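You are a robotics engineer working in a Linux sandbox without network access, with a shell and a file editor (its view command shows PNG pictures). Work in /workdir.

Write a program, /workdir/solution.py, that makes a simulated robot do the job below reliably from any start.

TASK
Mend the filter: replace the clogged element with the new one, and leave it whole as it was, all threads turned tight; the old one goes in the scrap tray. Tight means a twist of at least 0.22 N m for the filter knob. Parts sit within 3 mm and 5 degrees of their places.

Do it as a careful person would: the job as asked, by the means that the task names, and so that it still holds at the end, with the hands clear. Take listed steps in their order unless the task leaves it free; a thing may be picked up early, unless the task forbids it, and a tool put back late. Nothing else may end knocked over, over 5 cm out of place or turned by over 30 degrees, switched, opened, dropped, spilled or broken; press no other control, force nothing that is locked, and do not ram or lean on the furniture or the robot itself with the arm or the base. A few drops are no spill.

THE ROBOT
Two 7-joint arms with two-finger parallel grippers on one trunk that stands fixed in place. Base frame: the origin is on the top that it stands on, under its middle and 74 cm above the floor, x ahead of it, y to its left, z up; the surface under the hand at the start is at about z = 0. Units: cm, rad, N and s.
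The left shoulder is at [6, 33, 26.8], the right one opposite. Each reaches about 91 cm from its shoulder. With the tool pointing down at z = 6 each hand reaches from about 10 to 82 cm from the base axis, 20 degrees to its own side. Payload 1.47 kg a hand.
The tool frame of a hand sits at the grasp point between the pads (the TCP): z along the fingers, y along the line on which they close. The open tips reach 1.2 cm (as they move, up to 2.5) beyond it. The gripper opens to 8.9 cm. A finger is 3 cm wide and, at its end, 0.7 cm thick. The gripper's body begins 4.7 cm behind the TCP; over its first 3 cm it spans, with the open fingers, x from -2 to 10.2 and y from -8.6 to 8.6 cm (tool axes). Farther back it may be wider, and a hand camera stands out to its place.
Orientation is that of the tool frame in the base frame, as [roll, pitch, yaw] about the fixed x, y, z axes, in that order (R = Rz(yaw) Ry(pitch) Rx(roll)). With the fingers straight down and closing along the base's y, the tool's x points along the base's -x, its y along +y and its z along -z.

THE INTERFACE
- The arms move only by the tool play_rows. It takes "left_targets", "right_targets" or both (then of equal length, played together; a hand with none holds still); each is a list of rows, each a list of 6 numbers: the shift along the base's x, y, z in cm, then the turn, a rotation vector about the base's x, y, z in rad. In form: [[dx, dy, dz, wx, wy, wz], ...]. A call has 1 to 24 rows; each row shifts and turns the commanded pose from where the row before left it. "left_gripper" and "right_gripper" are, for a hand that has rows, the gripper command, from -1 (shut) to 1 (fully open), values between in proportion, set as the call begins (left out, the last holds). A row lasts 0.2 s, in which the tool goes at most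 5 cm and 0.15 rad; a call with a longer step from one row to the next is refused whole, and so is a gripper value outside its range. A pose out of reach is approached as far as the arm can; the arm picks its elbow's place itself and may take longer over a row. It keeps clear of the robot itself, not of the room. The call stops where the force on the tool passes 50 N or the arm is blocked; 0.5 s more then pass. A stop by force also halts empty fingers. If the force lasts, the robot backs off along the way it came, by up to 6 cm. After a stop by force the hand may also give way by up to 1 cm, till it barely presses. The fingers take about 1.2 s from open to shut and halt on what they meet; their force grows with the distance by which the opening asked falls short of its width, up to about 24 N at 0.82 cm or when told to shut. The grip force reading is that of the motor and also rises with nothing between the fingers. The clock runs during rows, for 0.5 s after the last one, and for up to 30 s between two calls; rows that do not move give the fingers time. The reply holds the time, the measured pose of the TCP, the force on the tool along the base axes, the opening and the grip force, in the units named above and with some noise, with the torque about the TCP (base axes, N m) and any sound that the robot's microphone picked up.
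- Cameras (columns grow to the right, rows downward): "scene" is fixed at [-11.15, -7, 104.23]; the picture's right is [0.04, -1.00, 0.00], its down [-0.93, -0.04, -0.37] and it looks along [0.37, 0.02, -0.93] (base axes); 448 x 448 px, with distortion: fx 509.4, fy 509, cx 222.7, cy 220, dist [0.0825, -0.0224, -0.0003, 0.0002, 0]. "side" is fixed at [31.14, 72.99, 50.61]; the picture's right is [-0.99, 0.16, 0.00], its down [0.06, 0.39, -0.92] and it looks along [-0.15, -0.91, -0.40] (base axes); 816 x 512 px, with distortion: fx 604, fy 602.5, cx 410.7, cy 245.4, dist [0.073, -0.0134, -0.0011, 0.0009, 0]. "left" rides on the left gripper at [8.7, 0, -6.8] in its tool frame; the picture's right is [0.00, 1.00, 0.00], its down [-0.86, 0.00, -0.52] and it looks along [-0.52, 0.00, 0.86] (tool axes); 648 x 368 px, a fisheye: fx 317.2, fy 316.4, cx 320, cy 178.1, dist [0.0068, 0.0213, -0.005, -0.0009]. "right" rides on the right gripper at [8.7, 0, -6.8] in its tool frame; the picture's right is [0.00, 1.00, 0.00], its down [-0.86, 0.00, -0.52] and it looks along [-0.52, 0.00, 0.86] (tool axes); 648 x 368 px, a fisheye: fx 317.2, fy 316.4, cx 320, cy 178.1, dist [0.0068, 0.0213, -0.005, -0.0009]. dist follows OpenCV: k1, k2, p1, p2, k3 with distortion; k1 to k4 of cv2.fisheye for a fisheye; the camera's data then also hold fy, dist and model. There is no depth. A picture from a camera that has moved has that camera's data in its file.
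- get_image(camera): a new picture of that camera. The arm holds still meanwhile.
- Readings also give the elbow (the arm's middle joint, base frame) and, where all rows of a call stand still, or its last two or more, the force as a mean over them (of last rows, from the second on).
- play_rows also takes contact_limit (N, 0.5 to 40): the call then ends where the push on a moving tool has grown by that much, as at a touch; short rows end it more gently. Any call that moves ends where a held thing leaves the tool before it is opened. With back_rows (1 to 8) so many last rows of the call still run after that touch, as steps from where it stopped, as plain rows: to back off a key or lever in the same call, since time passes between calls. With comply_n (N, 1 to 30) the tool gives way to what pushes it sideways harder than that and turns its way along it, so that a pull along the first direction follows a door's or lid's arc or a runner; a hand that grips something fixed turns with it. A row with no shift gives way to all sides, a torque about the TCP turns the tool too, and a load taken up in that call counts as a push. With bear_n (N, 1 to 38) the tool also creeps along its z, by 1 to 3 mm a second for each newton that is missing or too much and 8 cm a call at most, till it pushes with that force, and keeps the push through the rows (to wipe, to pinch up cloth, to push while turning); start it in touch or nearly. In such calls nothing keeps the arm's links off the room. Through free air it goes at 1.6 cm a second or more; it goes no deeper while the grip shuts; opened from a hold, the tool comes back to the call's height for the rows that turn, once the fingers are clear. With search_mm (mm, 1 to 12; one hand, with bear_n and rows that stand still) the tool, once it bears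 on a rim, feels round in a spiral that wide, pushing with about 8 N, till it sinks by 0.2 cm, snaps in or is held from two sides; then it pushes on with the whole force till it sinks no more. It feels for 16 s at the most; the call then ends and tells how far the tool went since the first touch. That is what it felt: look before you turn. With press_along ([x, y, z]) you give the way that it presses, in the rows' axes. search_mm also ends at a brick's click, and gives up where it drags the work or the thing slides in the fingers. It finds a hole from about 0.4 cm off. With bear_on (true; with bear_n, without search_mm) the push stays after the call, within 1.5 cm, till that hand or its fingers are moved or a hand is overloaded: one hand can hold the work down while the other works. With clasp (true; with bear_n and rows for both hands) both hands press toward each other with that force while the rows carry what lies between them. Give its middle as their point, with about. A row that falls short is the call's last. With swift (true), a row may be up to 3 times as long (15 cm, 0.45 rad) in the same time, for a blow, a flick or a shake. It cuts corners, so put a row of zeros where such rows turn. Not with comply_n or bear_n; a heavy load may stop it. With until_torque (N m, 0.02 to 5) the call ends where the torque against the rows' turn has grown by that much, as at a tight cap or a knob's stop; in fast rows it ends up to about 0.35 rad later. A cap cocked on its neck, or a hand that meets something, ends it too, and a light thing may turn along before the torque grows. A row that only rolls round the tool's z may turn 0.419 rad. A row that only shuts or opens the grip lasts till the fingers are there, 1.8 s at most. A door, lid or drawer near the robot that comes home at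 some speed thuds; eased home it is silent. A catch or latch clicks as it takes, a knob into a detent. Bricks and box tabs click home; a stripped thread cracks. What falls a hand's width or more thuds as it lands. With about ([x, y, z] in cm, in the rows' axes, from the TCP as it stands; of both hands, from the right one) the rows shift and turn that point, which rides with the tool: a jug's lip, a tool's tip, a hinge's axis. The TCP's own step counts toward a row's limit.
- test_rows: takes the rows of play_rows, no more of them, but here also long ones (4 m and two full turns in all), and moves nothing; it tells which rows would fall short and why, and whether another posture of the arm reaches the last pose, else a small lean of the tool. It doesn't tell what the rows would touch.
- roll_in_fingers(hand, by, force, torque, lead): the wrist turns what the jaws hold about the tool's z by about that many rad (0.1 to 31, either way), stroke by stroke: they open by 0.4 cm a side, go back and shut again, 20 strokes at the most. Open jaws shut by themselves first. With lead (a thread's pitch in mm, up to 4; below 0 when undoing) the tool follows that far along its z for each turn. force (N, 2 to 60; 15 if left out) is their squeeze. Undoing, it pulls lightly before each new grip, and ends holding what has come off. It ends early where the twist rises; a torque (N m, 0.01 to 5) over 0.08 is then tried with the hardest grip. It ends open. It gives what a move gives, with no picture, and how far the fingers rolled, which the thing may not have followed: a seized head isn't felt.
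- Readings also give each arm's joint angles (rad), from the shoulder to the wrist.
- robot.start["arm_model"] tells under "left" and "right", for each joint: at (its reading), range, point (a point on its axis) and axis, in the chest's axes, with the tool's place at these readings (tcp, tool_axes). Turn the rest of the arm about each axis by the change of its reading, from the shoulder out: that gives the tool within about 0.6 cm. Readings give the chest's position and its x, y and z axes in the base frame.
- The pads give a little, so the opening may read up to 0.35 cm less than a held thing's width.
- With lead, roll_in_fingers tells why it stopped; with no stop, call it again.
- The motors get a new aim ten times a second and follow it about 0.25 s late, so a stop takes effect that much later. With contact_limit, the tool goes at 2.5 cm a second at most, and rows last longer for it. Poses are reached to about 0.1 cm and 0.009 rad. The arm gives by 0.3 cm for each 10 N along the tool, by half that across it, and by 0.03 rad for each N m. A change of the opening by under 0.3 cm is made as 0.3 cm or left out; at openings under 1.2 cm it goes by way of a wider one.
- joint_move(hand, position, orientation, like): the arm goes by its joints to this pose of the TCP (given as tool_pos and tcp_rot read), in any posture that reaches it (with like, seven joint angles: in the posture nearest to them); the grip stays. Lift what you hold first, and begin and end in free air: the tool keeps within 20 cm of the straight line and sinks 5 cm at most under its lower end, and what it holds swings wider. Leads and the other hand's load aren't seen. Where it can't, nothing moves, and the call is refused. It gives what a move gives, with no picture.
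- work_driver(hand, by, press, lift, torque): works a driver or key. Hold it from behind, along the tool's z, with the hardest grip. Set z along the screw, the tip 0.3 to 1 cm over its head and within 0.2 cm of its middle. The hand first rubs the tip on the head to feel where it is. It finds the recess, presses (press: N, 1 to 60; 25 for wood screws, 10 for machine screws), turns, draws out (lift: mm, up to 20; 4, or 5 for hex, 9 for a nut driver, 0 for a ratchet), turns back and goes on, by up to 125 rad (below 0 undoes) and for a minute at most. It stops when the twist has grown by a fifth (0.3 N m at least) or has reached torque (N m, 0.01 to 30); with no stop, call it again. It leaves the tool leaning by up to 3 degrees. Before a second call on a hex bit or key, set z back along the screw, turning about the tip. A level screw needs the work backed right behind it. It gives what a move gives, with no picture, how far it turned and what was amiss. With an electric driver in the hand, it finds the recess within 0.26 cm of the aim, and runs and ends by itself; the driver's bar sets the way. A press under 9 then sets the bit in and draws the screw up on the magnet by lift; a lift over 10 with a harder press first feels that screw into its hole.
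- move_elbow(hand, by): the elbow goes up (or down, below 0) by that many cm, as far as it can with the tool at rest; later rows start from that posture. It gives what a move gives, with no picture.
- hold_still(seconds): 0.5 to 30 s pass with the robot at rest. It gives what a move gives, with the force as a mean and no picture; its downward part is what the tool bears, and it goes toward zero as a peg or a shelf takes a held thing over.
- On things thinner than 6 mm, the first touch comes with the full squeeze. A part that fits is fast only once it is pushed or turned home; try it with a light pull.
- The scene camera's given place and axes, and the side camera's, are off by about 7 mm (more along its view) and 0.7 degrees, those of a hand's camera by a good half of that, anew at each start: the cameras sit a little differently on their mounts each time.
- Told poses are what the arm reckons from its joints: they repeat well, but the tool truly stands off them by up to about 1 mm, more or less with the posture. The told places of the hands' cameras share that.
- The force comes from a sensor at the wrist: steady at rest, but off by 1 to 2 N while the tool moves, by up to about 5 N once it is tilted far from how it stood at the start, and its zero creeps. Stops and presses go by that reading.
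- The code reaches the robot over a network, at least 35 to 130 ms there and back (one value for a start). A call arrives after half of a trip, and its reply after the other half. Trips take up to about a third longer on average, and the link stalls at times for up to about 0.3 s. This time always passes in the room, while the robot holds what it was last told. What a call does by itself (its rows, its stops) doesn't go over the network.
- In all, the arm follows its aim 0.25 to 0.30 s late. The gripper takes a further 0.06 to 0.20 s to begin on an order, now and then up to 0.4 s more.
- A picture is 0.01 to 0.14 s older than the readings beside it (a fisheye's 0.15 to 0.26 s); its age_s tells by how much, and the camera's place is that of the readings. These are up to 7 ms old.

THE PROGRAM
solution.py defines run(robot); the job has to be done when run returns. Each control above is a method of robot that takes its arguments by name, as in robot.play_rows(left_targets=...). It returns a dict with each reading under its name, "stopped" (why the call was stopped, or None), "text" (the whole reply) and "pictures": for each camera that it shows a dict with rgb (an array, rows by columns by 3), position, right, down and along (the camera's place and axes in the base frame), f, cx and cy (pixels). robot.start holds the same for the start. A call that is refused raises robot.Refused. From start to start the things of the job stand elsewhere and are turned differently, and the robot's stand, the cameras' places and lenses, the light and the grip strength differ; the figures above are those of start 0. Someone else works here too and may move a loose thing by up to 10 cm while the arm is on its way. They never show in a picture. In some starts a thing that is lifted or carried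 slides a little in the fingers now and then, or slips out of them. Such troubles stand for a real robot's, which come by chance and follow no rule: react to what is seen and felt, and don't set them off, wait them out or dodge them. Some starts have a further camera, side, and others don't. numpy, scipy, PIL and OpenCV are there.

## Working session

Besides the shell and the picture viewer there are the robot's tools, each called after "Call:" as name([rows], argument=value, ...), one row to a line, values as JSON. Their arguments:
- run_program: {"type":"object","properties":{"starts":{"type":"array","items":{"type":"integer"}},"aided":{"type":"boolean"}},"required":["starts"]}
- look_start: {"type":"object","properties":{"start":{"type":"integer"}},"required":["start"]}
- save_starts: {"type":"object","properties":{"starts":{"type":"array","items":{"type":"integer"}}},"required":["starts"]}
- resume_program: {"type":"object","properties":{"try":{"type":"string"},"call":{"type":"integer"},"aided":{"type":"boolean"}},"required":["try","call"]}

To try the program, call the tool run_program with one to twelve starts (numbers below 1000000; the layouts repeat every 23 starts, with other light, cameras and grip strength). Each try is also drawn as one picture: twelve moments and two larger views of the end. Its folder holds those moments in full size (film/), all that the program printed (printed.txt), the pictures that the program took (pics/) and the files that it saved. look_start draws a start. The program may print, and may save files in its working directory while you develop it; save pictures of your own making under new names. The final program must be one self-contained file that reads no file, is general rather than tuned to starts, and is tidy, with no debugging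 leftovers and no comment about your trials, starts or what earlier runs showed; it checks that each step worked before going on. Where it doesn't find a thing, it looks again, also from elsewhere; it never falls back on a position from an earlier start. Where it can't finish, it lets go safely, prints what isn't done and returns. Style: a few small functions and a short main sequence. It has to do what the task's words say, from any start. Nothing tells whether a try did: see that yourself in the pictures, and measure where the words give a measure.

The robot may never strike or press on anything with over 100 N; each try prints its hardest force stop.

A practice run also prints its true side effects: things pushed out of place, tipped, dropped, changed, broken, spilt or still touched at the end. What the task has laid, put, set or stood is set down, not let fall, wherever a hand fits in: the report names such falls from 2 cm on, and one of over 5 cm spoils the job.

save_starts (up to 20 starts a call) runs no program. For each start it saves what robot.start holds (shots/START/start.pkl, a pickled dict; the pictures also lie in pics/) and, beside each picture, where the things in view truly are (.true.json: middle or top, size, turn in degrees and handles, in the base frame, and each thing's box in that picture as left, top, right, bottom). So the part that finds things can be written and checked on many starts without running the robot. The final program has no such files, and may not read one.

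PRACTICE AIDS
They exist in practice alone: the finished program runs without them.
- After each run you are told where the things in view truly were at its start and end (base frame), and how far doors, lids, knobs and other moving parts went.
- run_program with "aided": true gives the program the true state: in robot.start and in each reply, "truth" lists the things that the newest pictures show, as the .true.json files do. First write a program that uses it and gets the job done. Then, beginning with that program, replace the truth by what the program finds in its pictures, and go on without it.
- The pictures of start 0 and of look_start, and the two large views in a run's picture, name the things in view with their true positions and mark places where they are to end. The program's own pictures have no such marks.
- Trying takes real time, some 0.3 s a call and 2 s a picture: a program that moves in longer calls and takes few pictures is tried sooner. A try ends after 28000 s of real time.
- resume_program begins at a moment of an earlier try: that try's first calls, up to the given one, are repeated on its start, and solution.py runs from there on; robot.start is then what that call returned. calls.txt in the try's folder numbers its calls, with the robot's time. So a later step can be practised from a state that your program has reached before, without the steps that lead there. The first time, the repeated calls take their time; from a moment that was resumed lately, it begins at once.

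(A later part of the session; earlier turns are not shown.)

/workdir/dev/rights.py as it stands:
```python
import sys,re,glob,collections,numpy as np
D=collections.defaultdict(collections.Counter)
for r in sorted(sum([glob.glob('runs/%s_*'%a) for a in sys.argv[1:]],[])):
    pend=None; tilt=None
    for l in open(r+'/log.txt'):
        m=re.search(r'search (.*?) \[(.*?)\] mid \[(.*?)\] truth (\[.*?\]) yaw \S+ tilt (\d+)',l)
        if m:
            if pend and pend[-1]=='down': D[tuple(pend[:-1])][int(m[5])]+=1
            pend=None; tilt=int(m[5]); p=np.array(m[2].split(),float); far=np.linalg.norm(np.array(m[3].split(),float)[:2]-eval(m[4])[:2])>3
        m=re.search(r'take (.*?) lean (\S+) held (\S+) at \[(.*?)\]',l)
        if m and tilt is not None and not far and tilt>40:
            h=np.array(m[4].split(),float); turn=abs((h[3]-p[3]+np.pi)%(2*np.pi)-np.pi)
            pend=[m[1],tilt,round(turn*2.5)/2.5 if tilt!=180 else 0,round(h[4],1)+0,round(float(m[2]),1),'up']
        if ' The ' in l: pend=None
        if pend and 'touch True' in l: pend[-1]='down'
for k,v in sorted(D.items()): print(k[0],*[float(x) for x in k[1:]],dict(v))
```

```bash
cd /workdir && python dev/drops.py 027 short | tail -60; python dev/rights.py 027 | tail -40; ls -la runs/027_start50 runs/027_start41; cat runs/027_start41/printed.txt | tail -5; tail -3 runs/027_start50/calls.txt
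```

```text
   864 hood (19,15,4.5)t179 far M 180 turn (3,28,4.1)t90 92 turn (0,41,4.5)t0 0 OK
   1315 old (2,-3,7.0)t0 0 C 0 C 0 C 0 OK
   1518 old (6,-32,3.2)t90 91
   2093 hood (17,31,4.7)t148 147 W 148 W 148 W 148 W 148 W 81 C far LOST
   2568 knob (21,22,0.9)t102 96 turn (6,31,1.5)t180 180 turn (2,39,0.9)t102 104 C 93 turn (1,44,0.9)t102 100 C 105 turn (3,43,0.9)t102 109 turn (2,45,0.9)t102 99 C 103 turn (5,45,0.9)t102 115 turn (5,50,0.9)t102 98 C far C 89 turn (7,49,0.9)t102 109 turn (4,53,0.9)t102 far turn it is held fast 103 C 101 turn (6,54,0.9)t102 103 turn LOST
027_start39 [27.3  0. ] []
   202 knob (12,23,0.9)t102 107 turn (1,47,0.9)t102 104 turn (4,58,0.9)t102 115 turn (5,60,1.5)t0 0 OK
   540 hood (5,18,4.5)t180 180 turn (7,15,4.2)t90 88 turn (9,23,4.5)t0 0 OK
   726 hood (19,33,4.6)t179 180 turn (1,41,4.2)t90 89
   855 hood: (2,42,4.1)t90 91 W 91
   955 hood: (3,43,4.1)t90 91 C 90
   1057 hood: (4,43,4.1)t90 89 C (4,43,4.1)t90 91 LOST
   1164 plate (6,9,0.8)t180 180 turn stopped in row 21 (left hand): the force W (41,89,-73.2)t0 far M far M far R far M far M far C far LOST
   2799 hood (18,61,4.2)t90 91 W 88 C 90 W 91 W 87 C 90 W far LOST
   3210 knob (18,12,1.5)t180 180 turn (5,56,0.9)t102 113 turn (5,60,1.5)t0 0 OK
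027_start40 [32.3 10. ] []
   245 knob (11,12,0.9)t102 96 turn (-1,47,0.9)t102 108 C (7,44,0.9)t102 105 turn (4,50,1.5)t0 0 OK
   508 hood (1,1,9.4)t30 29 turn (-14,58,4.5)t0 74 C 0 OK
   961 old (5,-30,3.2)t0 0
   1037 new (1,3,7.0)t0 0 C 0 OK
   1375 hood (11,52,4.2)t90 91 turn (-2,37,4.5)t0 0 OK
   1536 hood (0,2,9.4)t30 29 turn (-14,46,4.5)t0 0 OK sit OK
   1931 knob (5,9,0.9)t102 107 W 99 W 102 W far turn it is held fast 95 W 97 W 101 W far turn it is held fast (5,9,0.9)t102 109 W 105 W 95 W 109 W far turn it is held fast 93 W 99 W 103 W 93 W far turn it is held fast LOST
027_start41 [27.3 10. ] []
   188 knob (10,32,0.9)t102 102 turn (5,33,0.9)t102 108 C (0,28,0.9)t102 108 turn (2,27,0.9)t102 106 turn (2,30,1.5)t0 0 OK
   551 hood (11,-1,4.5)t180 180 turn (2,45,4.2)t90 91 turn (4,43,4.5)t0 0 OK
   1211 new (4,51,2.8)t90 89 W far C 90 C far M far C 81 C 89 LOST
   1585 plate
027_start42 [32.3 -5. ] []
   343 hood (11,6,4.2)t90 91 W (11,7,4.2)t90 91 C 89
   494 hood: (10,7,4.1)t90 91 C 91 turn
   595 hood: (10,7,4.2)t90 95 C 91 C 91 turn
   748 hood: (10,7,4.1)t90 92 C 90 C 92 turn
   907 hood: (10,7,4.1)t90 90 C 89 W 90 turn
   1070 hood: (11,4,4.2)t90 89 C (10,6,4.2)t90 91 C 91 turn
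   1225 hood: (10,3,4.2)t90 91 W 91 W LOST
   1436 plate
027_start43 [27.3  0. ] []
   208 knob (5,9,1.5)t0 0 turn (3,48,1.5)t0 0 OK
   441 hood (13,-0,4.7)t148 148 turn (-13,63,4.5)t180 180 turn (6,66,-69.3)t148 far C far C far C far R far C far C far LOST
   900 plate (6,10,0.8)t180 180 turn (10,56,-72.4)t131 far M far M far M far R far C far C far LOST
   2652 knob (4,16,0.9)t102 103 turn (5,47,0.9)t102 101 turn (5,52,1.5)t0 0 OK
027_start44 [27.3  5. ] []
   330 hood (12,-21,4.2)t90 88 turn (5,50,4.5)t0 0 OK
   574 plate (7,18,0.8)t0 0 W 0 OK
   920 new (1,4,7.0)t0 0 C 0 C 0 C 0 C 0 OK it is held fast
   1124 new (1,4,7.0)t0 0 C 0 C 0 C 0 OK sit OK
   1370 plate (6,44,0.8)t180 180 turn (-12,64,0.8)t0 0 OK
   1526 plate (20,14,0.8)t180 far M 180 turn (-11,63,0.8)t0 0 OK
   1850 hood (13,25,4.7)t148 150 turn (4,54,4.2)t90 far C 92 turn (6,60,4.5)t0 0 OK
   2157 hood (1,1,9.4)t30 29 turn (-2,47,4.5)t0 0 OK
027_start45 [32.3 -5. ] []
   218 knob (-3,26,0.9)t102 104 turn (-2,43,1.5)t0 0 OK
   421 hood (-12,20,4.5)t180 180 turn (-4,22,4.2)t90 89 turn (-12,18,4.5)t0 0 OK
   878 old (5,-34,3.2)t90 89
   1307 hood (-12,28,4.2)t90 90 turn (-5,26,4.5)t0 0 OK
   1554 knob (8,11,0.9)t102 104 turn
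027_start50 [27.3 10. ] []
   188 knob (7,18,0.9)t102 102 turn (2,39,0.9)t102 111 turn (2,60,0.9)t102 26' C far turn it is held fast far C 35' C far C far C 33' turn (1,58,0.9)t102 far C 93 turn (3,62,0.9)t102 far C far C far C far W far C far C far LOST
   1067 hood (8,7,4.7)t149 148 turn (1,41,4.2)t90 90 turn (3,58,5.3)t12 11 turn
hood 90.0 0.0 0.0 -1.1 {0: 2}
hood 90.0 0.0 0.5 -1.1 {0: 3, 12: 1}
hood 90.0 0.0 0.5 -1.0 {0: 1}
hood 90.0 3.2 -0.5 0.5 {0: 3}
hood 90.0 3.2 0.0 0.5 {90: 1}
hood 148.0 0.0 0.0 -1.1 {90: 1}
hood 148.0 2.8 0.0 0.5 {180: 1}
hood 149.0 0.0 0.5 -1.1 {90: 1}
hood 179.0 2.8 0.5 -1.1 {90: 1}
hood 179.0 3.2 0.5 -1.1 {90: 1}
hood 180.0 0.0 0.5 -1.1 {90: 3, 148: 1}
knob 102.0 0.0 0.0 -1.1 {102: 10}
knob 102.0 0.0 0.5 -1.1 {0: 7, 102: 3}
knob 102.0 0.4 0.5 -1.1 {102: 2, 0: 2}
knob 102.0 0.8 0.5 -1.1 {180: 1}
knob 102.0 2.8 0.0 0.5 {102: 1}
knob 102.0 3.2 -0.5 0.5 {102: 8}
knob 102.0 3.2 0.0 0.5 {102: 3}
knob 102.0 3.2 0.5 0.5 {102: 1}
knob 180.0 0.0 0.5 -1.1 {0: 1, 102: 2}
new element 90.0 0.0 -0.5 -1.1 {90: 1}
new element 90.0 0.0 0.0 -1.1 {0: 1}
new element 90.0 1.6 0.5 0.5 {90: 1}
new element 90.0 3.2 -0.5 0.5 {0: 1}
plate 180.0 0.0 0.0 -1.4 {180: 1, 131: 1}
plate 180.0 0.0 0.5 -1.4 {0: 4}
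runs/027_start41:
total 164
drwxr-xr-x   4 agent agent  4096 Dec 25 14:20 .
drwxr-xr-x 106 agent agent  4096 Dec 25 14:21 ..
drwxr-xr-x   2 agent agent 65536 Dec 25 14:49 .link
-rw-r--r--   1 agent agent 17754 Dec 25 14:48 log.txt
drwxr-xr-x   2 agent agent 20480 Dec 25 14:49 pics
-rw-r--r--   1 agent agent     0 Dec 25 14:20 printed.txt
-rw-r--r--   1 agent agent 44198 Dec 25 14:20 solution.py

runs/027_start50:
total 1240
drwxr-xr-x   4 agent agent    4096 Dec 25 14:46 .
drwxr-xr-x 106 agent agent    4096 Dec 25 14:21 ..
-rw-r--r--   1 agent agent   18554 Jan  1  1970 calls.txt
drwxr-xr-x   2 agent agent    4096 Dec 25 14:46 film
-rw-r--r--   1 agent agent 1160101 Jan  1  1970 film.png
-rw-r--r--   1 agent agent   12746 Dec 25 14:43 log.txt
drwxr-xr-x   2 agent agent   12288 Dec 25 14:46 pics
-rw-r--r--   1 agent agent       0 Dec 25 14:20 printed.txt
-rw-r--r--   1 agent agent   44198 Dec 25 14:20 solution.py
840 1289.3 s test_rows
841 1294.3 s play_rows
842 1294.7 s get_image
```

```bash
cd /workdir && free -m; cat /sys/fs/cgroup/memory.max /sys/fs/cgroup/memory.peak /sys/fs/cgroup/memory.events 2>/dev/null; df -h /workdir | tail -1; du -sh runs; dmesg 2>/dev/null | tail -5; python dev/drops.py 027 short | head -50
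```

```text
               total        used        free      shared  buff/cache   available
Mem:            3984         377        3474          13         379        3607
Swap:              0           0           0
/dev/vda        252G  6.6G   75G   9% /
5.0G	runs
027_start35 [27.3  5. ] []
   195 knob (4,23,1.5)t180 180 turn (5,52,1.5)t0 0 OK
   379 hood (-0,2,9.4)t30 30 turn (-12,61,4.5)t0 0 OK
   559 plate (6,8,1.2)t156 23 M (6,8,0.8)t180 180 turn (11,13,0.8)t180 180 turn (10,41,0.8)t0 0 OK
   952 old (6,-28,3.2)t0 0
   1025 new (6,13,2.8)t90 91 turn (13,21,2.8)t0 0 OK
   1383 hood (18,40,4.8)t152 150 W 152 W 152 W 87 W 85 W 152 W 84 LOST
027_start36 [22.3  5. ] []
   341 hood (33,96,-69.3)t148 far R far C far R far C far R far R far LOST
   598 plate (-1,16,0.8)t180 180 turn (8,47,0.8)t0 0 OK
   841 old (5,-28,3.2)t0 0
   1025 new (11,6,2.8)t0 0 turn (-6,63,2.8)t0 0 OK
   2360 knob (14,8,0.9)t102 102 turn (8,27,1.5)t0 0 OK
027_start37 [27.3  5. ] []
   350 hood (-138,26,-69.8)t90 far R far C far R far C far M far R far LOST
   666 plate (0,0,13.4)t34 34 turn (1,55,0.8)t0 0 OK
   1065 new (2,3,7.0)t0 4 C 0 C 0 C 2 turn (12,31,2.8)t0 0 OK
   1306 new (18,1,2.8)t90 89 turn (13,41,2.7)t90 91 turn (11,47,2.8)t90 91 C 92 turn (11,44,2.8)t0 0 OK
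   1885 plate (8,7,1.2)t10 0 C 0 C far M 0 turn
   2121 plate (8,7,1.3)t11 0 C 0 C 0 turn (0,54,0.8)t0 0 OK
   2851 knob (8,12,0.9)t102 101 turn (4,55,0.9)t102 104 turn (4,60,0.9)t102 100 C 107 turn (5,60,0.9)t102 100 turn (5,63,0.9)t102 far C 0 C far turn it is held fast far C 110 turn (2,68,0.9)t102 far C far C far W far C far R far R far LOST
027_start38 [27.3  5. ] []
   208 knob (4,29,0.9)t102 106 turn (3,43,0.9)t102 101 turn (2,46,0.9)t102 103 C 104 turn (5,45,0.9)t102 116 turn (4,50,0.9)t102 99 C far turn it is held fast 92 turn (4,53,1.5)t0 0 OK
   864 hood (19,15,4.5)t179 far M 180 turn (3,28,4.1)t90 92 turn (0,41,4.5)t0 0 OK
   1315 old (2,-3,7.0)t0 0 C 0 C 0 C 0 OK
   1518 old (6,-32,3.2)t90 91
   2093 hood (17,31,4.7)t148 147 W 148 W 148 W 148 W 148 W 81 C far LOST
   2568 knob (21,22,0.9)t102 96 turn (6,31,1.5)t180 180 turn (2,39,0.9)t102 104 C 93 turn (1,44,0.9)t102 100 C 105 turn (3,43,0.9)t102 109 turn (2,45,0.9)t102 99 C 103 turn (5,45,0.9)t102 115 turn (5,50,0.9)t102 98 C far C 89 turn (7,49,0.9)t102 109 turn (4,53,0.9)t102 far turn it is held fast 103 C 101 turn (6,54,0.9)t102 103 turn LOST
027_start39 [27.3  0. ] []
   202 knob (12,23,0.9)t102 107 turn (1,47,0.9)t102 104 turn (4,58,0.9)t102 115 turn (5,60,1.5)t0 0 OK
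   540 hood (5,18,4.5)t180 180 turn (7,15,4.2)t90 88 turn (9,23,4.5)t0 0 OK
   726 hood (19,33,4.6)t179 180 turn (1,41,4.2)t90 89
   855 hood: (2,42,4.1)t90 91 W 91
   955 hood: (3,43,4.1)t90 91 C 90
   1057 hood: (4,43,4.1)t90 89 C (4,43,4.1)t90 91 LOST
   1164 plate (6,9,0.8)t180 180 turn stopped in row 21 (left hand): the force W (41,89,-73.2)t0 far M far M far R far M far M far C far LOST
   2799 hood (18,61,4.2)t90 91 W 88 C 90 W 91 W 87 C 90 W far LOST
   3210 knob (18,12,1.5)t180 180 turn (5,56,0.9)t102 113 turn (5,60,1.5)t0 0 OK
027_start40 [32.3 10. ] []
   245 knob (11,12,0.9)t102 96 turn (-1,47,0.9)t102 108 C (7,44,0.9)t102 105 turn (4,50,1.5)t0 0 OK
   508 hood (1,1,9.4)t30 29 turn (-14,58,4.5)t0 74 C 0 OK
   961 old (5,-30,3.2)t0 0
   1037 new (1,3,7.0)t0 0 C 0 OK
   1375 hood (11,52,4.2)t90 91 turn (-2,37,4.5)t0 0 OK
   1536 hood (0,2,9.4)t30 29 turn (-14,46,4.5)t0 0 OK sit OK
   1931 knob (5,9,0.9)t102 107 W 99 W 102 W far turn it is held fast 95 W 97 W 101 W far turn it is held fast (5,9,0.9)t102 109 W 105 W 95 W 109 W far turn it is held fast 93 W 99 W 103 W 93 W far turn it is held fast LOST
027_start41 [27.3 10. ] []
   188 knob (10,32,0.9)t102 102 turn (5,33,0.9)t102 108 C (0,28,0.9)t102 108 turn (2,27,0.9)t102 106 turn (2,30,1.5)t0 0 OK
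   551 hood (11,-1,4.5)t180 180 turn (2,45,4.2)t90 91 turn (4,43,4.5)t0 0 OK
   1211 new (4,51,2.8)t90 89 W far C 90 C far M far C 81 C 89 LOST
```

```bash
cd /workdir && diff dev/src_v6.py src.py; python dev/rights.py 025 | tail -50; python dev/drops.py 025 short | grep -c LOST; python dev/drops.py 027 short | grep -c LOST; grep -c DROP runs/025*/log.txt runs/027*/log.txt
```

```text
32c32
< YAWS = np.arange(16) * pi / 8
---
> YAWS = np.arange(32) * pi / 16
80c80
<             sides=16, width=1.3, grasp=3.8, waist=2.4, seat=12.5, ledge=3.0)
---
>             sides=32, width=1.3, grasp=3.8, waist=2.4, seat=12.5, ledge=3.0)
86c86
<              sides=16, width=2.2, grasp=2.9, waist=0.15, seat=8.9, ledge=0.3)
---
>              sides=32, width=2.2, grasp=2.9, waist=0.15, seat=8.9, ledge=0.3)
145c145
<     """Hand poses that grip the part; for each, the lean that best rights it, and how awkward that is."""
---
>     """Hand poses that grip the part, how awkward they are, and for each its turn and the lean that rights it."""
147c147,148
<     turns = YAWS[::16 // part.sides] if tilt > 0.7 and tilt != pi else YAWS[4::8] if part is KNOB else YAWS
---
>     lying = tilt > 0.7
>     turns = YAWS[::len(YAWS) // part.sides] if lying and tilt != pi else YAWS
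150c151
<     x, y, z = placed([0, 0, waist], pose) + [0, 0, 1.3] if tilt > 0.7 else placed([0, 0, part.grasp], pose)
---
>     x, y, z = placed([0, 0, waist], pose) + [0, 0, 1.3] if lying else placed([0, 0, part.grasp], pose)
155c156,158
<     return poses, righting, (4 if tilt else 40) * abs(leans) + 5 * abs(righting) + 15 * askew
---
>     if part is KNOB and not tilt % pi:
>         askew += 1.5 * abs(np.cos(turns))
>     return poses, (4 if tilt else 40) * abs(leans) + 5 * abs(righting) + 15 * askew, np.c_[turns, righting]
466a470,473
>     def raise_elbow(self):
>         with suppress(self.robot.Refused):
>             self.reply = self.robot.move_elbow(hand=self.side, by=30)
> 
468a476
>         self.raise_elbow()
524c532
<         self.clear = 0                # how often the table was seen through each cell of each level
---
>         self.clear = 0                # how often the first views saw the table through each cell of each level
536c544,545
<         self.clear += np.array([view.plan(view.masks["table"], z) > 0.9 for z in LEVELS])
---
>         if self.axis is None:
>             self.clear += np.array([view.plan(view.masks["table"], z) > 0.9 for z in LEVELS])
553,557c562,565
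<     def depths(self, points, poses, margin):
<         """How far points of the tool frame come below the tops of things, at each hand pose."""
<         heights, points = ndimage.maximum_filter(self.heights(), 1 + int(2 * margin / CELL)), carried(points, poses)
<         cells = (points[..., :2] - GRID[0, 0]).T / CELL
<         return ndimage.map_coordinates(heights, cells, order=0, mode="nearest").T - points[..., 2]
---
>     def tops(self, points, margin=0):
>         """How high things stand within the margin round each of the points."""
>         heights = ndimage.maximum_filter(self.heights(), 1 + int(2 * margin / CELL))
>         return ndimage.map_coordinates(heights, (points[..., :2] - GRID[0, 0]).T / CELL, order=0, mode="nearest").T
561,562c569,573
<         twists = abs(hand.polar(poses)[3])
<         costs = costs + twists + 3 * self.depths(GRIPPER, poses, 0.5).clip(0, 2).sum(1)
---
>         twists, points = abs(hand.polar(poses)[3]), carried(GRIPPER, poses)
>         cramp = np.maximum(26 - norm(points[:, -12:, :2].mean(1) - hand.shoulder, axis=1), 0)
>         costs = costs + twists + 2 * cramp
>         for margin in (0, 1, 2.5):
>             costs += (self.tops(points, margin) - points[..., 2]).clip(0, 2).sum(1)
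564c575
<             costs += 30 * (norm(poses[:, :2] - failed[:2], axis=1) < 5) * (abs(wrap(poses[:, 3] - failed[3])) < 1)
---
>             costs += 30 * (norm(poses[:, :2] - failed[:2], axis=1) < 5) * (abs(wrap(poses[:, 3] - failed[3])) < 0.7)
566c577
<             if twists[index] < 2.7 and hand.reaches(poses[index]):
---
>             if twists[index] < 3 and hand.reaches(poses[index]):
590c601,602
<         loose = [pose for pose in candidates(views, part) if norm(pose[:2] - hand.shoulder) > 9.5]
---
>         loose = [pose for pose in candidates(views, part)
>                  if norm(pose[:2] - hand.shoulder) > 9.5 and np.median(self.tops(body(part, pose))) < LEVELS[-1]]
604c616
<         """Grip the part. Tells the lean that sets it upright, or None if it is held squarely."""
---
>         """Grip the part. Tells the grip's turn and the lean that rights the part, or None if it is held squarely."""
609,610c621,622
<         poses, leans, costs = grips(part, pose)
<         index = self.choose(hand, poses, costs)
---
>         poses, costs, rightings = grips(part, pose)
>         index = self.choose(hand, poses, costs * (100 if mounted else 1))
622,624c634
<         if not mounted:
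<             self.clear += 2 * footprint(part, pose, 1.5)
<         elif part is KNOB:
---
>         if mounted and part is KNOB:
627c637
<         return leans[index] if pose[4] or grip[4] or not -0.5 < hand.held - part.width < 0.3 else None
---
>         return rightings[index] if pose[4] or grip[4] or not -0.5 < hand.held - part.width < 0.3 else None
632,634c642,644
<         points = np.vstack([GRIPPER, *(hand.load * [share, share, 1] for share in (0, 0.5, 1))])
<         ceiling = np.maximum(path[:, 2] - carried(hand.load, path)[..., 2].min(1) + ROD + 2, HOVER)
<         needed = np.minimum(path[:, 2] + self.depths(points, path, 2).max(1) + 2, ceiling)
---
>         points = carried(np.vstack([GRIPPER, *(hand.load * [share, share, 1] for share in (0, 0.5, 1))]), path)
>         ceiling = np.maximum(path[:, 2] - points[..., 2].min(1) + ROD + 2, HOVER)
>         needed = np.minimum(path[:, 2] + (self.tops(points, 2) - points[..., 2]).max(1) + 2, ceiling)
649,650d658
<         elif hand.reaches(pose):
<             hand.travel(above)
652c660,661
<             raise Mishap("the hand cannot lean that far")
---
>             hand.raise_elbow()
>             hand.travel(above)
658,659c667,669
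<     def put_aside(self, hand, part, lean=None):
<         """Set the part down on free table: as it stands or, well away from tall things, at that lean."""
---
>     def put_aside(self, hand, part, righting=None):
>         """Set the part down on free table: as it stands, or righted and placed so as to be easily taken again."""
>         turn, lean = (0, 0) if righting is None else righting
665,669c675,680
<         costs = 3 * np.maximum(8.5 - room, 0) + 0.3 * norm(spots - hand.pose[:2], axis=2)
<         costs += (lean is not None) * 3 * np.maximum(15 - space, 0)
<         yaws = YAWS[4::8] if (lean or 0) < -LEAN else YAWS
<         poses = np.array([[*spot, part.grasp, yaw, lean or 0] for spot in spots[free] for yaw in yaws])
<         pose = poses[self.choose(hand, poses, np.repeat(costs[free], len(yaws)))]
---
>         costs = 3 * np.maximum((8.5 if righting is None else 16) - room, 0) + 0.5 * np.maximum(18 - space, 0)
>         costs += 0.3 * norm(spots - hand.pose[:2], axis=2)
>         yaws = YAWS[8::16] if lean < -LEAN else YAWS[::2]
>         poses = np.array([[*spot, part.grasp, yaw, lean] for spot in spots[free] for yaw in yaws])
>         next_twists = abs(wrap(hand.polar(poses)[3] - turn))
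>         pose = poses[self.choose(hand, poses, np.repeat(costs[free], len(yaws)) + 20 * np.maximum(next_twists - 1.5, 0))]
671c682
<         if lean is None:
---
>         if righting is None:
733c744
<         lean = None
---
>         righting = None
739,740c750,751
<                     self.put_aside(hand, part, lean)
<                 pose, lean = self.poses.pop(part) if part in self.poses else self.search(hand, part), None
---
>                     self.put_aside(hand, part, righting)
>                 pose, righting = self.poses.pop(part) if part in self.poses else self.search(hand, part), None
743,745c754,756
<                 lean = self.take(hand, part, pose)
<                 if lean is not None and part is not OLD:
<                     self.put_aside(hand, part, lean)
---
>                 righting = self.take(hand, part, pose)
>                 if righting is not None and part is not OLD:
>                     self.put_aside(hand, part, righting)
hood 90.0 0.0 0.0 -1.1 {0: 3}
hood 90.0 0.0 0.5 -1.1 {10: 1, 0: 4}
hood 90.0 3.2 -0.5 0.5 {0: 4}
hood 91.0 0.0 0.5 -1.1 {0: 1}
hood 148.0 0.0 0.0 -1.1 {90: 2}
hood 148.0 0.0 0.5 -1.1 {90: 1}
hood 148.0 3.2 0.0 0.5 {148: 1, 180: 2}
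hood 180.0 0.0 0.5 -1.1 {90: 4, 91: 1}
knob 90.0 3.2 -0.5 0.5 {102: 1}
knob 102.0 0.0 -0.5 -1.1 {102: 3}
knob 102.0 0.0 0.0 -1.1 {102: 20}
knob 102.0 0.0 0.5 -1.1 {0: 9, 102: 1}
knob 102.0 0.4 0.0 -1.1 {102: 4}
knob 102.0 0.4 0.5 -1.1 {0: 2, 102: 1}
knob 102.0 0.8 0.0 -1.1 {102: 2}
knob 102.0 0.8 0.5 -1.1 {102: 1}
knob 102.0 2.0 0.0 0.5 {102: 1}
knob 102.0 2.4 0.0 0.5 {102: 1}
knob 102.0 2.8 -0.5 0.5 {102: 8}
knob 102.0 2.8 0.0 0.5 {102: 3}
knob 102.0 3.2 -0.5 0.5 {102: 23}
knob 102.0 3.2 0.0 0.5 {102: 19}
knob 102.0 3.2 0.5 0.5 {102: 4}
knob 180.0 0.0 0.5 -1.1 {90: 2}
new element 90.0 0.0 -0.5 -1.1 {90: 2}
new element 90.0 0.0 0.0 -1.1 {180: 3, 0: 1}
new element 90.0 0.0 0.5 -1.1 {0: 2}
new element 90.0 0.0 0.5 -1.0 {0: 1}
new element 90.0 0.4 0.5 -1.1 {0: 1}
new element 90.0 1.6 0.0 -0.0 {90: 1}
new element 90.0 3.2 -0.5 0.5 {0: 1, 180: 1, 15: 1}
new element 90.0 3.2 0.0 0.5 {90: 3}
new element 98.0 3.2 -0.5 0.5 {180: 1}
new element 100.0 3.2 0.0 0.5 {90: 1}
old element 90.0 0.0 0.0 -1.1 {0: 1}
plate 172.0 2.8 0.0 -1.4 {180: 1}
plate 180.0 0.0 0.0 -1.4 {180: 2}
plate 180.0 0.0 0.5 -1.4 {0: 4, 180: 2}
21
15
runs/025_start23/log.txt:15
runs/025_start24/log.txt:12
runs/025_start25/log.txt:15
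runs/025_start26/log.txt:13
runs/025_start27/log.txt:15
runs/025_start28/log.txt:14
runs/025_start29/log.txt:15
runs/025_start30/log.txt:10
runs/025_start31/log.txt:15
runs/025_start32/log.txt:15
runs/025_start33/log.txt:14
runs/025_start34/log.txt:13
runs/027_start35/log.txt:15
runs/027_start36/log.txt:11
runs/027_start37/log.txt:12
runs/027_start38/log.txt:15
runs/027_start39/log.txt:12
runs/027_start40/log.txt:16
runs/027_start41/log.txt:11
runs/027_start42/log.txt:5
runs/027_start43/log.txt:12
runs/027_start44/log.txt:15
runs/027_start45/log.txt:15
runs/027_start50/log.txt:3
```

```bash
cd /workdir && python dev/drops.py 025 short | cut -c1-260
```

```text
025_start23 [22.3  0. ] ['2505 Stopped: the arm fell short. Not done: close filter.']
   204 knob (0,0,14.6)t0 0 turn (8,20,1.5)t0 0 OK
   307 knob (7,24,0.9)t102 107 turn (7,22,1.5)t0 0 OK
   567 plate (7,9,0.8)t180 180 turn (7,42,0.8)t180 180 turn (8,46,0.8)t0 0 OK
   878 old (3,-33,3.2)t0 0
   1009 new (12,11,2.8)t90 92 turn (6,13,2.8)t0 0 OK
   1108 new (13,1,2.8)t90 92 turn (5,16,2.8)t180 0 OK
   1458 hood (9,20,4.1)t90 89 M (8,21,4.1)t90 91 M (7,22,4.1)t90 90 turn (10,37,4.5)t0 0 OK sit OK sit OK
   1946 knob (-3,12,0.9)t102 94 turn it is held fast (-1,13,0.9)t102 100 turn (3,17,0.9)t102 101 turn (1,21,0.9)t102 106 turn (8,18,0.9)t102 99 turn (8,13,0.9)t102 97 turn (5,17,0.9)t102 107 turn (3,18,0.9)t102 108 turn the arm fell short the arm fell short th
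025_start24 [32.3  5. ] []
   191 knob (0,0,14.6)t0 0 turn (-4,17,1.5)t0 0 OK
   428 hood (-20,59,4.2)t90 91 W (-20,59,4.1)t90 95 W 96 C 91 W far M far R 91 LOST
   737 plate (4,9,1.4)t15 15 turn (4,10,1.0)t5 0 OK
   853 plate (0,14,0.8)t180 180 W 180 W 180 W far M far M 180 turn W
   1471 new (5,10,3.1)t98 82 turn (-1,27,2.8)t180 0 OK
   1627 plate (8,20,0.8)t180 180 turn
   1673 plate (8,20,0.8)t180 180 turn W (1,22,0.8)t180 180 turn (4,20,0.8)t180 180 turn (6,24,0.8)t0 0 OK
   1975 plate (5,11,0.8)t0 0 W 0 OK
   2434 knob (-10,16,0.9)t102 101 turn (-6,12,0.9)t102 107 turn (-8,18,0.9)t102 110 turn
   2624 knob: (-12,24,1.5)t180 180 turn (-4,15,2.2)t90 92' turn (-6,15,0.9)t102 104 turn (-8,18,0.9)t102 107 turn (-3,16,0.9)t102 108 turn (-5,17,0.9)t102 108 turn 110 turn (-4,14,0.9)t102 103 turn (-7,18,0.9)t102 108 turn (-3,17,0.9)t102 108 turn (-5,17,0.9)t
   3518 knob: (12,9,1.5)t180 far C far turn it is held fast LOST
025_start25 [22.3 -5. ] []
   205 knob (0,0,14.6)t0 0 turn (4,19,1.5)t0 0 OK
   426 hood (1,1,9.4)t29 26 turn (12,27,4.5)t0 0 OK
   793 old (4,-31,3.2)t0 0
   918 new (8,3,3.1)t100 87 turn (10,13,2.8)t90 90 turn (10,9,2.8)t180 0 OK
   1265 hood (20,20,4.7)t148 150 turn (18,30,4.2)t90 91 W 90 W 89 W 90 W 89 W 89 W 90 LOST
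   1666 knob (5,25,1.5)t180 180 turn (6,25,2.2)t90 89' turn the hand cannot lean that far W (10,20,1.5)t0 0 OK
025_start26 [22.3  5. ] []
   374 hood (18,43,4.7)t148 148 W 147 W 148 W 78 W far R 148 W 84 LOST
   640 plate (11,12,0.8)t0 0 W 0 OK
   867 old (3,-32,3.2)t0 0
   936 new (0,14,2.8)t90 89 W 91 turn (5,40,2.8)t90 89 turn (6,40,2.8)t0 0 OK
   1231 plate (3,15,0.8)t180 180 turn (8,27,0.8)t0 0 C (17,30,0.8)t0 0 W 0 W 0 W far M 0 OK
   2595 knob (4,14,0.9)t102 106 turn (6,13,0.9)t102 83 turn the arm fell short (6,22,0.9)t102 101 turn (8,20,1.5)t0 0 OK
   2866 knob (11,10,0.9)t102 110 turn (4,20,0.9)t102 105 turn (6,14,0.9)t102 93 turn the arm fell short (8,25,0.9)t102 98 turn LOST
025_start27 [27.3 10. ] []
   200 knob (5,14,1.5)t0 0 turn (3,28,1.5)t0 0 OK
   389 hood (0,2,9.4)t30 30 turn (-1,38,4.5)t0 0 OK
   626 plate (3,10,2.1)t37 145 turn (4,10,1.0)t5 0 OK W C (2,14,0.8)t0 0 OK W OK W C 0 OK W OK W OK W OK W C (1,12,2.0)t33 far M far M 33 turn far M 149 C 33 turn
   1483 plate (1,12,2.1)t31 30 turn LOST
   1623 old (4,-31,3.2)t0 0
   1936 plate (9,14,0.9)t172 180 turn (5,47,0.8)t180 180 turn (5,52,0.8)t0 0 OK
   2294 hood (-158,99,-69.8)t90 far C far C far C far R far C far C far LOST
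   2724 knob (8,19,0.9)t102 101 turn (9,18,1.5)t0 0 OK
025_start28 [27.3  5. ] []
   334 hood (13,18,4.7)t148 147 turn (9,21,4.2)t90 89 turn (8,26,5.2)t10 11 turn (8,27,5.2)t10 10 turn the arm fell short (8,27,4.5)t0 0 OK
   1011 old (4,-31,3.2)t0 0
   1397 plate (9,7,0.8)t0 0 OK sit M (0,0,5.0)t0 56 W far C far R 52 W far W far LOST
   1780 hood (8,27,4.5)t0 0 OK sit OK sit OK
   2108 knob (9,8,0.9)t102 103 turn (9,12,0.9)t102 104 turn (8,15,0.9)t102 105 turn (4,18,0.9)t102 107 turn (2,19,0.9)t102 104 turn (1,20,0.9)t102 96 turn (2,15,0.9)t102 109 W 104 turn (4,18,0.9)t102 89 turn (2,19,0.9)t102 111 turn 104 turn 104 turn (4,18,0.9)
025_start29 [27.3 10. ] []
   190 knob (23,22,1.5)t0 0 W 0 OK
   365 hood (1,1,9.4)t30 28 turn (6,16,4.5)t0 0 OK
   774 old (5,-28,3.2)t0 0
   841 new (3,19,2.8)t90 85 turn
   882 new (3,18,2.8)t90 91 turn
   938 new (-7,32,2.8)t0 0 turn (0,34,2.8)t0 0 OK
   1033 new (6,21,2.8)t90 90 the arm fell short (7,27,2.8)t90 91 turn (3,31,2.8)t0 0 OK
   1239 plate (17,11,1.3)t139 139 W far M 136 W 139 turn
   1436 plate (10,20,0.8)t180 180 turn (6,24,0.8)t180 180 turn (5,23,0.8)t180 180 turn the arm fell short (8,32,0.8)t0 0 OK
   1803 hood: (16,16,4.2)t90 92 turn (9,19,4.5)t0 0 OK
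   1923 hood (10,35,4.5)t180 180 turn (9,41,4.2)t90 89 turn (9,47,4.5)t0 0 OK
   2210 knob (19,0,0.9)t102 107 turn (10,12,1.5)t0 0 OK
025_start30 [22.3  0. ] []
   201 knob (4,21,0.9)t102 91 turn (6,21,0.9)t102 102 turn (4,25,0.9)t102 112 turn (5,23,0.9)t102 109 turn 111 turn (5,25,0.9)t102 108 turn (12,27,0.9)t102 109 turn (12,30,0.9)t102 111 turn (10,27,0.9)t102 97 turn 109 turn 97 turn 97 turn 107 turn 102 C (1,27,
   1338 hood (13,33,4.1)t90 90 turn (10,23,4.5)t0 0 OK
   1524 plate (17,32,0.8)t0 0 W 0 W far M 0 W 0 W far M 0 LOST
   1849 old (7,-19,2.8)t90 91 turn
   2077 new (22,26,2.7)t90 91 W 87 C 91 W 89 W 92 W 93 W 89 LOST
   2554 hood (8,29,4.2)t90 88 turn (14,25,4.5)t0 0 OK
   2662 hood (8,23,4.1)t90 91 turn (7,24,4.5)t0 0 OK
   3275 knob (17,26,1.5)t180 106' C far C far turn it is held fast 95' W far turn it is held fast far C 108' W far turn it is held fast far C far C far turn it is held fast far turn it is held fast far W LOST
025_start31 [22.3  0. ] []
   209 knob (9,16,5.7)t0 0 C far C far turn it is held fast far C 0 C far R far turn it is held fast far C far R far turn it is held fast 0 C far R far turn it is held fast far C far turn it is held fast far turn it is held fast far C far turn it is held fast 
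   954 hood (17,16,4.1)t90 92 turn (14,11,4.5)t0 0 OK
   1211 plate (9,24,1.5)t17 17 W (8,24,1.5)t16 16 W far M 15 turn (9,26,1.5)t16 15 W 16 W far M 15 turn (8,26,0.8)t0 0 OK
   1743 old (4,-31,3.2)t0 0
   1928 new (14,23,2.8)t90 91 turn (11,37,3.3)t15 14 turn (10,38,2.8)t0 0 OK
   2079 new (5,14,2.8)t90 89 turn (3,14,2.8)t90 91 turn (9,40,2.8)t90 89 turn (10,39,2.8)t0 0 OK
   2576 hood (18,3,4.7)t148 142 turn (6,20,4.7)t148 148 turn (-0,22,4.5)t180 180 turn (5,17,4.1)t90 89 turn (10,12,4.5)t0 0 OK
   3099 knob (7,17,0.9)t102 102 turn (7,14,0.9)t102 104 turn the hand cannot lean that far (8,18,1.5)t0 0 OK
   3307 knob (6,21,0.9)t102 106 turn (5,23,0.9)t102 101 turn (5,19,0.9)t102 103 turn (6,16,1.5)t0 0 OK
025_start32 [32.3  0. ] []
   200 knob (0,0,14.6)t0 0 turn (-14,12,1.5)t0 0 OK
   379 hood (6,10,5.2)t9 10 turn (3,16,4.5)t0 0 OK
   738 old (4,-30,3.2)t0 0
   812 new (7,24,2.8)t90 90 C 89 turn (10,31,2.8)t180 0 OK
   963 new (9,7,2.8)t90 89 turn (10,28,2.8)t90 91 turn (10,28,2.8)t0 0 OK
   1250 plate (-3,6,2.3)t106 far M far M far M far M far R far R far LOST
   1543 hood (13,27,4.7)t148 148 turn (9,23,4.1)t90 91 turn (4,14,4.5)t0 0 OK
   1736 hood (-21,52,4.2)t90 92 R 89 R 90 R 89 R far turn it is held fast 89 R 89 R 91 C 91 R 91 R far turn it is held fast 91 R 90 R 89 R 91 R 91 R LOST
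025_start33 [27.3  0. ] []
   267 knob (17,25,1.5)t0 0 W 0 W 0 W 0 W 0 turn (9,24,1.5)t0 0 OK
   571 hood (17,22,4.5)t180 180 turn (9,39,4.1)t90 91 turn (9,45,4.5)t0 0 OK
   759 hood (-5,51,4.7)t148 148 turn (-10,46,4.5)t180 180 turn (-3,55,4.2)t90 91 C 91 turn (-0,65,4.5)t0 0 OK
   1315 old (6,-32,3.2)t90 91
   1429 new (-18,-9,2.8)t90 87 the arm fell short 92 the arm fell short 87 turn (-9,12,2.8)t90 88 turn (-9,13,2.8)t0 0 OK
   1745 plate (20,2,2.6)t60 far M far M far M far R 58 C (19,2,0.8)t0 0
   2023 plate (19,2,0.8)t0 0 LOST
   2121 hood (10,63,4.5)t180 180 turn (7,69,4.1)t91 far C 93 turn (6,68,4.5)t0 0 OK sit OK
   2436 knob (12,9,0.9)t102 105 turn
   2498 knob: (3,26,0.9)t102 101 turn (3,25,1.5)t0 0 OK
   2623 knob (2,20,0.9)t102 99 turn (0,20,0.9)t102 96 turn (0,20,0.9)t102 108 turn 104 turn 102 turn
   2923 knob: (-4,10,0.9)t102 108 turn it is held fast
   2977 knob: (-3,9,0.9)t102 106 turn it is held fast
   3033 knob: turn the arm fell short (-3,9,0.9)t102 120 the arm fell short 113 turn it is held fast
   3136 knob: turn the arm fell short (-3,9,0.9)t102 108 turn it is held fast 115 C LOST
025_start34 [27.3  5. ] []
   212 knob (0,0,14.6)t0 0 turn (7,29,1.5)t0 0 OK
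   390 hood (1,1,9.4)t30 29 turn (5,39,4.5)t0 0 OK
   573 plate (15,3,1.2)t158 157 W 156 W (15,3,1.1)t163 far M far M 180 W far M 180 LOST
   1638 hood (7,7,5.0)t6 0 OK sit OK
   1834 knob (4,10,0.9)t102 99 turn (4,20,0.9)t102 105 turn (1,22,0.9)t102 101 turn (2,19,0.9)t102 100 turn (1,22,0.9)t102 109 turn (3,19,0.9)t102 96 turn (3,16,0.9)t102 103 turn (1,22,0.9)t102 104 turn (3,19,0.9)t102 97 turn (1,22,0.9)t102 107 turn (3,20,0.9)
```

```bash
cd /workdir && awk '$1>=2560' runs/027_start38/log.txt | grep -v "carry z\|out of reach" | cut -c1-170 | head -90
```

```text
2562 take knob True held 1.29 at [34.96 12.99  3.95  1.29  0.  ] 
2568 DROP knob at [28.77  6.01 18.93  1.3   0.  ]
2570 The knob: dropped on purpose.
2597 search knob [50.04 28.07  0.47  4.04  1.68  0.  ] mid [48.74 26.58  0.4 ] truth [48.8, 27.1, 0.9] yaw 141.0 tilt 102 cpu 5.9
2597 choose [48.55 26.21  2.9   9.53  0.5 ] twist -2.87 of 96 tests 8 
2613 confirm knob [50.07 28.22  0.47  4.01  1.68  0.  ] shift [ 0.03  0.15 -0.03] truth [48.8, 27.1, 0.9] yaw 141.0 tilt 102 
2623 confirm knob [51.65 28.16  0.47  3.89  1.68  0.  ] shift [ 1.58 -0.06 -0.11] truth [48.8, 27.1, 0.9] yaw 141.0 tilt 102 
2627 take knob lean -1.05 held 1.77 at [49.86 26.59  2.99  3.11  0.5 ] 
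2627 choose [32.   40.    3.8   4.71 -1.05] twist -1.83 of 470 tests 1 
2657 touch True z 2.56 to 1.50 
2691 search knob [34.21 36.16  3.    0.69  3.14  0.  ] mid [34.21 36.16  1.5 ] truth [33.8, 36.3, 1.5] yaw -51.0 tilt 180 cpu 5.6
2691 choose [34.21 36.16  3.3   2.07  0.5 ] twist 1.96 of 96 tests 8 
2700 confirm knob [33.73 36.69  3.    0.7   3.14  0.  ] shift [-0.47  0.52  0.01] truth [33.8, 36.3, 1.5] yaw -51.0 tilt 180 
2710 confirm knob [33.79 36.51  3.    0.68  3.14  0.  ] shift [ 0.06 -0.18 -0.02] truth [33.8, 36.3, 1.5] yaw -51.0 tilt 180 
2714 take knob lean -1.05 held 1.92 at [33.79 36.54  3.36  2.06  0.5 ] 
2714 choose [32.   42.    3.8   1.57 -1.05] twist 1.24 of 470 tests 1 
2735 touch True z 2.63 to 1.50 
2770 search knob [29.81 42.77  0.46  1.63  1.81  0.  ] mid [29.69 44.21  0.31] truth [29.5, 43.9, 0.9] yaw 4.0 tilt 102 cpu 7.0
2770 choose [29.67 45.1   2.9   1.63  0.5 ] twist 1.16 of 96 tests 8 
2784 confirm knob [29.7  42.16  0.46  1.66  1.81  0.  ] shift [-0.12 -0.61  0.02] truth [29.5, 43.9, 0.9] yaw 4.0 tilt 102 
2794 The knob: it is no longer where it was.
2832 search knob [29.83 42.72  0.58  1.63  1.63  0.  ] mid [29.7  44.24  0.54] truth [29.5, 43.9, 0.9] yaw 4.0 tilt 102 cpu 6.5
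2832 choose [29.68 45.11  2.9   4.77 -0.5 ] twist -1.98 of 96 tests 7 
2847 confirm knob [29.7  42.33  0.58  1.65  1.63  0.  ] shift [-0.12 -0.39  0.02] truth [29.5, 43.9, 0.9] yaw 4.0 tilt 102 
2857 confirm knob [29.67 42.67  0.58  1.65  1.63  0.  ] shift [-0.03  0.34 -0.  ] truth [29.5, 43.9, 0.9] yaw 4.0 tilt 102 
2861 take knob lean 0.50 held 4.41 at [29.48 45.04  2.86 -1.49 -0.5 ] 
2861 choose [30.   46.    3.8   5.11  0.5 ] twist -1.67 of 3760 tests 1 
2870 touch True z 3.59 to 1.50 
2904 search knob [28.51 48.15  0.32  1.63  1.75  0.  ] mid [28.39 49.62  0.21] truth [28.3, 49.3, 0.9] yaw 3.0 tilt 102 cpu 5.5
2904 choose [28.38 50.51  2.9   1.63  0.5 ] twist 0.97 of 96 tests 8 
2912 confirm knob [28.5  47.49  0.32  1.63  1.75  0.  ] shift [-0.02 -0.66 -0.  ] truth [28.3, 49.3, 0.9] yaw 3.0 tilt 102 
2922 The knob: it is no longer where it was.
2953 search knob [28.5  48.39  0.32  1.61  1.84  0.  ] mid [28.43 49.78  0.13] truth [28.3, 49.3, 0.9] yaw 3.0 tilt 102 cpu 6.0
2953 choose [28.42 50.7   2.9   4.75 -0.5 ] twist -2.20 of 96 tests 7 
2965 confirm knob [28.42 47.48  0.32  1.62  1.84  0.  ] shift [-0.08 -0.91  0.02] truth [28.3, 49.3, 0.9] yaw 3.0 tilt 102 
2976 confirm knob [28.45 48.32  0.32  1.59  1.84  0.  ] shift [ 0.02  0.85 -0.04] truth [28.3, 49.3, 0.9] yaw 3.0 tilt 102 
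2979 take knob lean 0.50 held 4.41 at [28.45 50.64  2.92 -1.56 -0.5 ] 
2979 choose [28.   50.    3.8   2.36  0.5 ] twist 1.70 of 3760 tests 1 
2994 touch True z 3.89 to 1.50 
3027 search knob [29.46 48.89  0.87  5.59  1.91  0.  ] mid [30.9  47.63  0.58] truth [30.3, 47.8, 0.9] yaw -130.0 tilt 102 cpu 4.9
3027 choose [31.21 47.45  2.9   5.59  0.  ] twist -1.21 of 96 tests 8 
3037 confirm knob [29.31 48.66  0.87  5.59  1.91  0.  ] shift [-0.15 -0.23 -0.  ] truth [30.3, 47.8, 0.9] yaw -130.0 tilt 102 
3047 confirm knob [28.98 49.    0.87  5.56  1.91  0.  ] shift [-0.34  0.34 -0.03] truth [30.3, 47.8, 0.9] yaw -130.0 tilt 102 
3051 take knob lean -1.05 held 4.44 at [30.71 47.54  2.88 -0.73 -0.  ] 
3051 choose [30.   46.    3.8   1.57 -1.05] twist 1.07 of 470 tests 1 
3079 touch True z 3.17 to 1.50 
3112 search knob [29.79 49.24  0.34  1.45  1.72  0.  ] mid [30.05 50.76  0.25] truth [29.8, 50.4, 0.9] yaw -7.0 tilt 102 cpu 5.0
3112 choose [30.08 51.59  2.9   1.45  0.5 ] twist 0.79 of 96 tests 8 
3121 confirm knob [29.61 48.57  0.34  1.46  1.72  0.  ] shift [-0.18 -0.67  0.01] truth [29.8, 50.4, 0.9] yaw -7.0 tilt 102 
3131 The knob: it is no longer where it was.
3162 search knob [29.83 49.65  0.07  1.43  1.79  0.  ] mid [30.11 51.14 -0.07] truth [29.8, 50.4, 0.9] yaw -7.0 tilt 102 cpu 5.3
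3162 choose [30.15 51.96  2.9   4.57 -0.5 ] twist -2.38 of 96 tests 7 
3173 confirm knob [29.65 48.58  0.07  1.44  1.79  0.  ] shift [-0.18 -1.07  0.  ] truth [29.8, 50.4, 0.9] yaw -7.0 tilt 102 
3183 confirm knob [29.69 49.47  0.07  1.51  1.79  0.  ] shift [0.04 0.9  0.07] truth [29.8, 50.4, 0.9] yaw -7.0 tilt 102 
3187 take knob lean 0.50 held 4.44 at [29.83 51.76  2.86 -1.64 -0.5 ] 
3187 choose [30.   52.    3.8   2.36  0.5 ] twist 1.69 of 3760 tests 1 
3202 touch True z 3.88 to 1.50 
3235 search knob [32.02 51.29  1.06  5.49  2.01  0.  ] mid [33.35 49.93  0.63] truth [32.7, 50.1, 0.9] yaw -134.0 tilt 102 cpu 5.9
3235 choose [32.65 50.64  2.9   5.49  0.  ] twist -1.38 of 96 tests 8 
3247 confirm knob [31.92 51.08  1.06  5.51  2.01  0.  ] shift [-0.1  -0.2   0.02] truth [32.7, 50.1, 0.9] yaw -134.0 tilt 102 
3257 confirm knob [31.6  51.34  1.06  5.49  2.01  0.  ] shift [-0.32  0.25 -0.02] truth [32.7, 50.1, 0.9] yaw -134.0 tilt 102 
3261 take knob lean -1.05 held 4.41 at [32.17 50.71  2.87 -0.79 -0.  ] 
3261 choose [32.   50.    3.8   1.57 -1.05] twist 0.99 of 470 tests 1 
3286 touch True z 2.53 to 1.50 
3320 search knob [32.49 53.98  0.37  1.66  1.71  0.  ] mid [32.31 55.49  0.28] truth [32.1, 55.1, 0.9] yaw 5.0 tilt 102 cpu 6.2
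3320 choose [32.29 56.35  2.9   1.66  0.5 ] twist 0.93 of 96 tests 8 
3331 confirm knob [32.38 53.34  0.37  1.66  1.71  0.  ] shift [-0.12 -0.64  0.  ] truth [32.1, 55.1, 0.9] yaw 5.0 tilt 102 
3342 The knob: it is no longer where it was.
3374 search knob [27.55 -4.18  0.    3.33  0.    0.  ] mid [27.55 -4.18  1.5 ] truth [32.1, 55.1, 0.9] yaw 5.0 tilt 102 cpu 6.4
3374 choose [27.55 -4.18  3.8   4.71  0.  ] twist -0.53 of 96 tests 7 
3387 confirm knob [27.37 -4.48  0.    3.31  0.    0.  ] shift [-0.19 -0.3  -0.03] truth [32.1, 55.1, 0.9] yaw 5.0 tilt 102 
3397 The knob: it is no longer where it was.
3428 search knob [32.31 53.99  0.12  1.62  1.56  0.  ] mid [32.21 55.51  0.13] truth [32.1, 55.1, 0.9] yaw 5.0 tilt 102 cpu 6.4
3428 choose [32.2  56.38  2.9   4.76 -0.5 ] twist -2.25 of 96 tests 7 
3443 confirm knob [32.31 53.3   0.12  1.66  1.56  0.  ] shift [ 0.   -0.69  0.04] truth [32.1, 55.1, 0.9] yaw 5.0 tilt 102 
3453 confirm knob [32.37 53.86  0.12  1.64  1.56  0.  ] shift [ 0.05  0.56 -0.02] truth [32.1, 55.1, 0.9] yaw 5.0 tilt 102 
3457 take knob lean 0.50 held 4.41 at [32.24 56.21  2.91 -1.51 -0.5 ] 
3457 choose [32.   56.    3.8   2.36  0.5 ] twist 1.63 of 3760 tests 1 
3472 touch True z 3.69 to 1.50 
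3509 search knob [33.78 54.58  0.71  5.71  1.91  0.  ] mid [35.26 53.51  0.42] truth [34.6, 53.6, 0.9] yaw -123.0 tilt 102 cpu 6.6
3509 choose [35.69 53.35  2.9   5.71  0.  ] twist -1.17 of 96 tests 8 
3521 confirm knob [33.51 54.34  0.71  5.7   1.91  0.  ] shift [-0.27 -0.24 -0.01] truth [34.6, 53.6, 0.9] yaw -123.0 tilt 102 
3530 confirm knob [32.99 54.76  0.71  5.63  1.91  0.  ] shift [-0.51  0.42 -0.07] truth [34.6, 53.6, 0.9] yaw -123.0 tilt 102 
3534 take knob lean -1.05 held 4.47 at [34.79 53.37  2.95 -0.65  0.  ] 
3534 choose [32.   54.    3.8   1.57 -1.05] twist 0.89 of 470 tests 1 
3565 touch True z 3.02 to 1.50 
3602 search knob [27.45 -4.22  0.    0.2   0.    0.  ] mid [27.45 -4.22  1.5 ] truth [31.7, 58.1, 0.9] yaw 5.0 tilt 102 cpu 6.7
3602 choose [27.45 -4.22  3.8   4.72  0.  ] twist -0.52 of 96 tests 8 
3616 confirm knob [27.49 -4.45  0.    0.21  0.    0.  ] shift [ 0.03 -0.23  0.01] truth [31.7, 58.1, 0.9] yaw 5.0 tilt 102 
3624 confirm knob [27.28 -3.71  0.    0.19  0.    0.  ] shift [-0.21  0.74 -0.03] truth [31.7, 58.1, 0.9] yaw 5.0 tilt 102 
```

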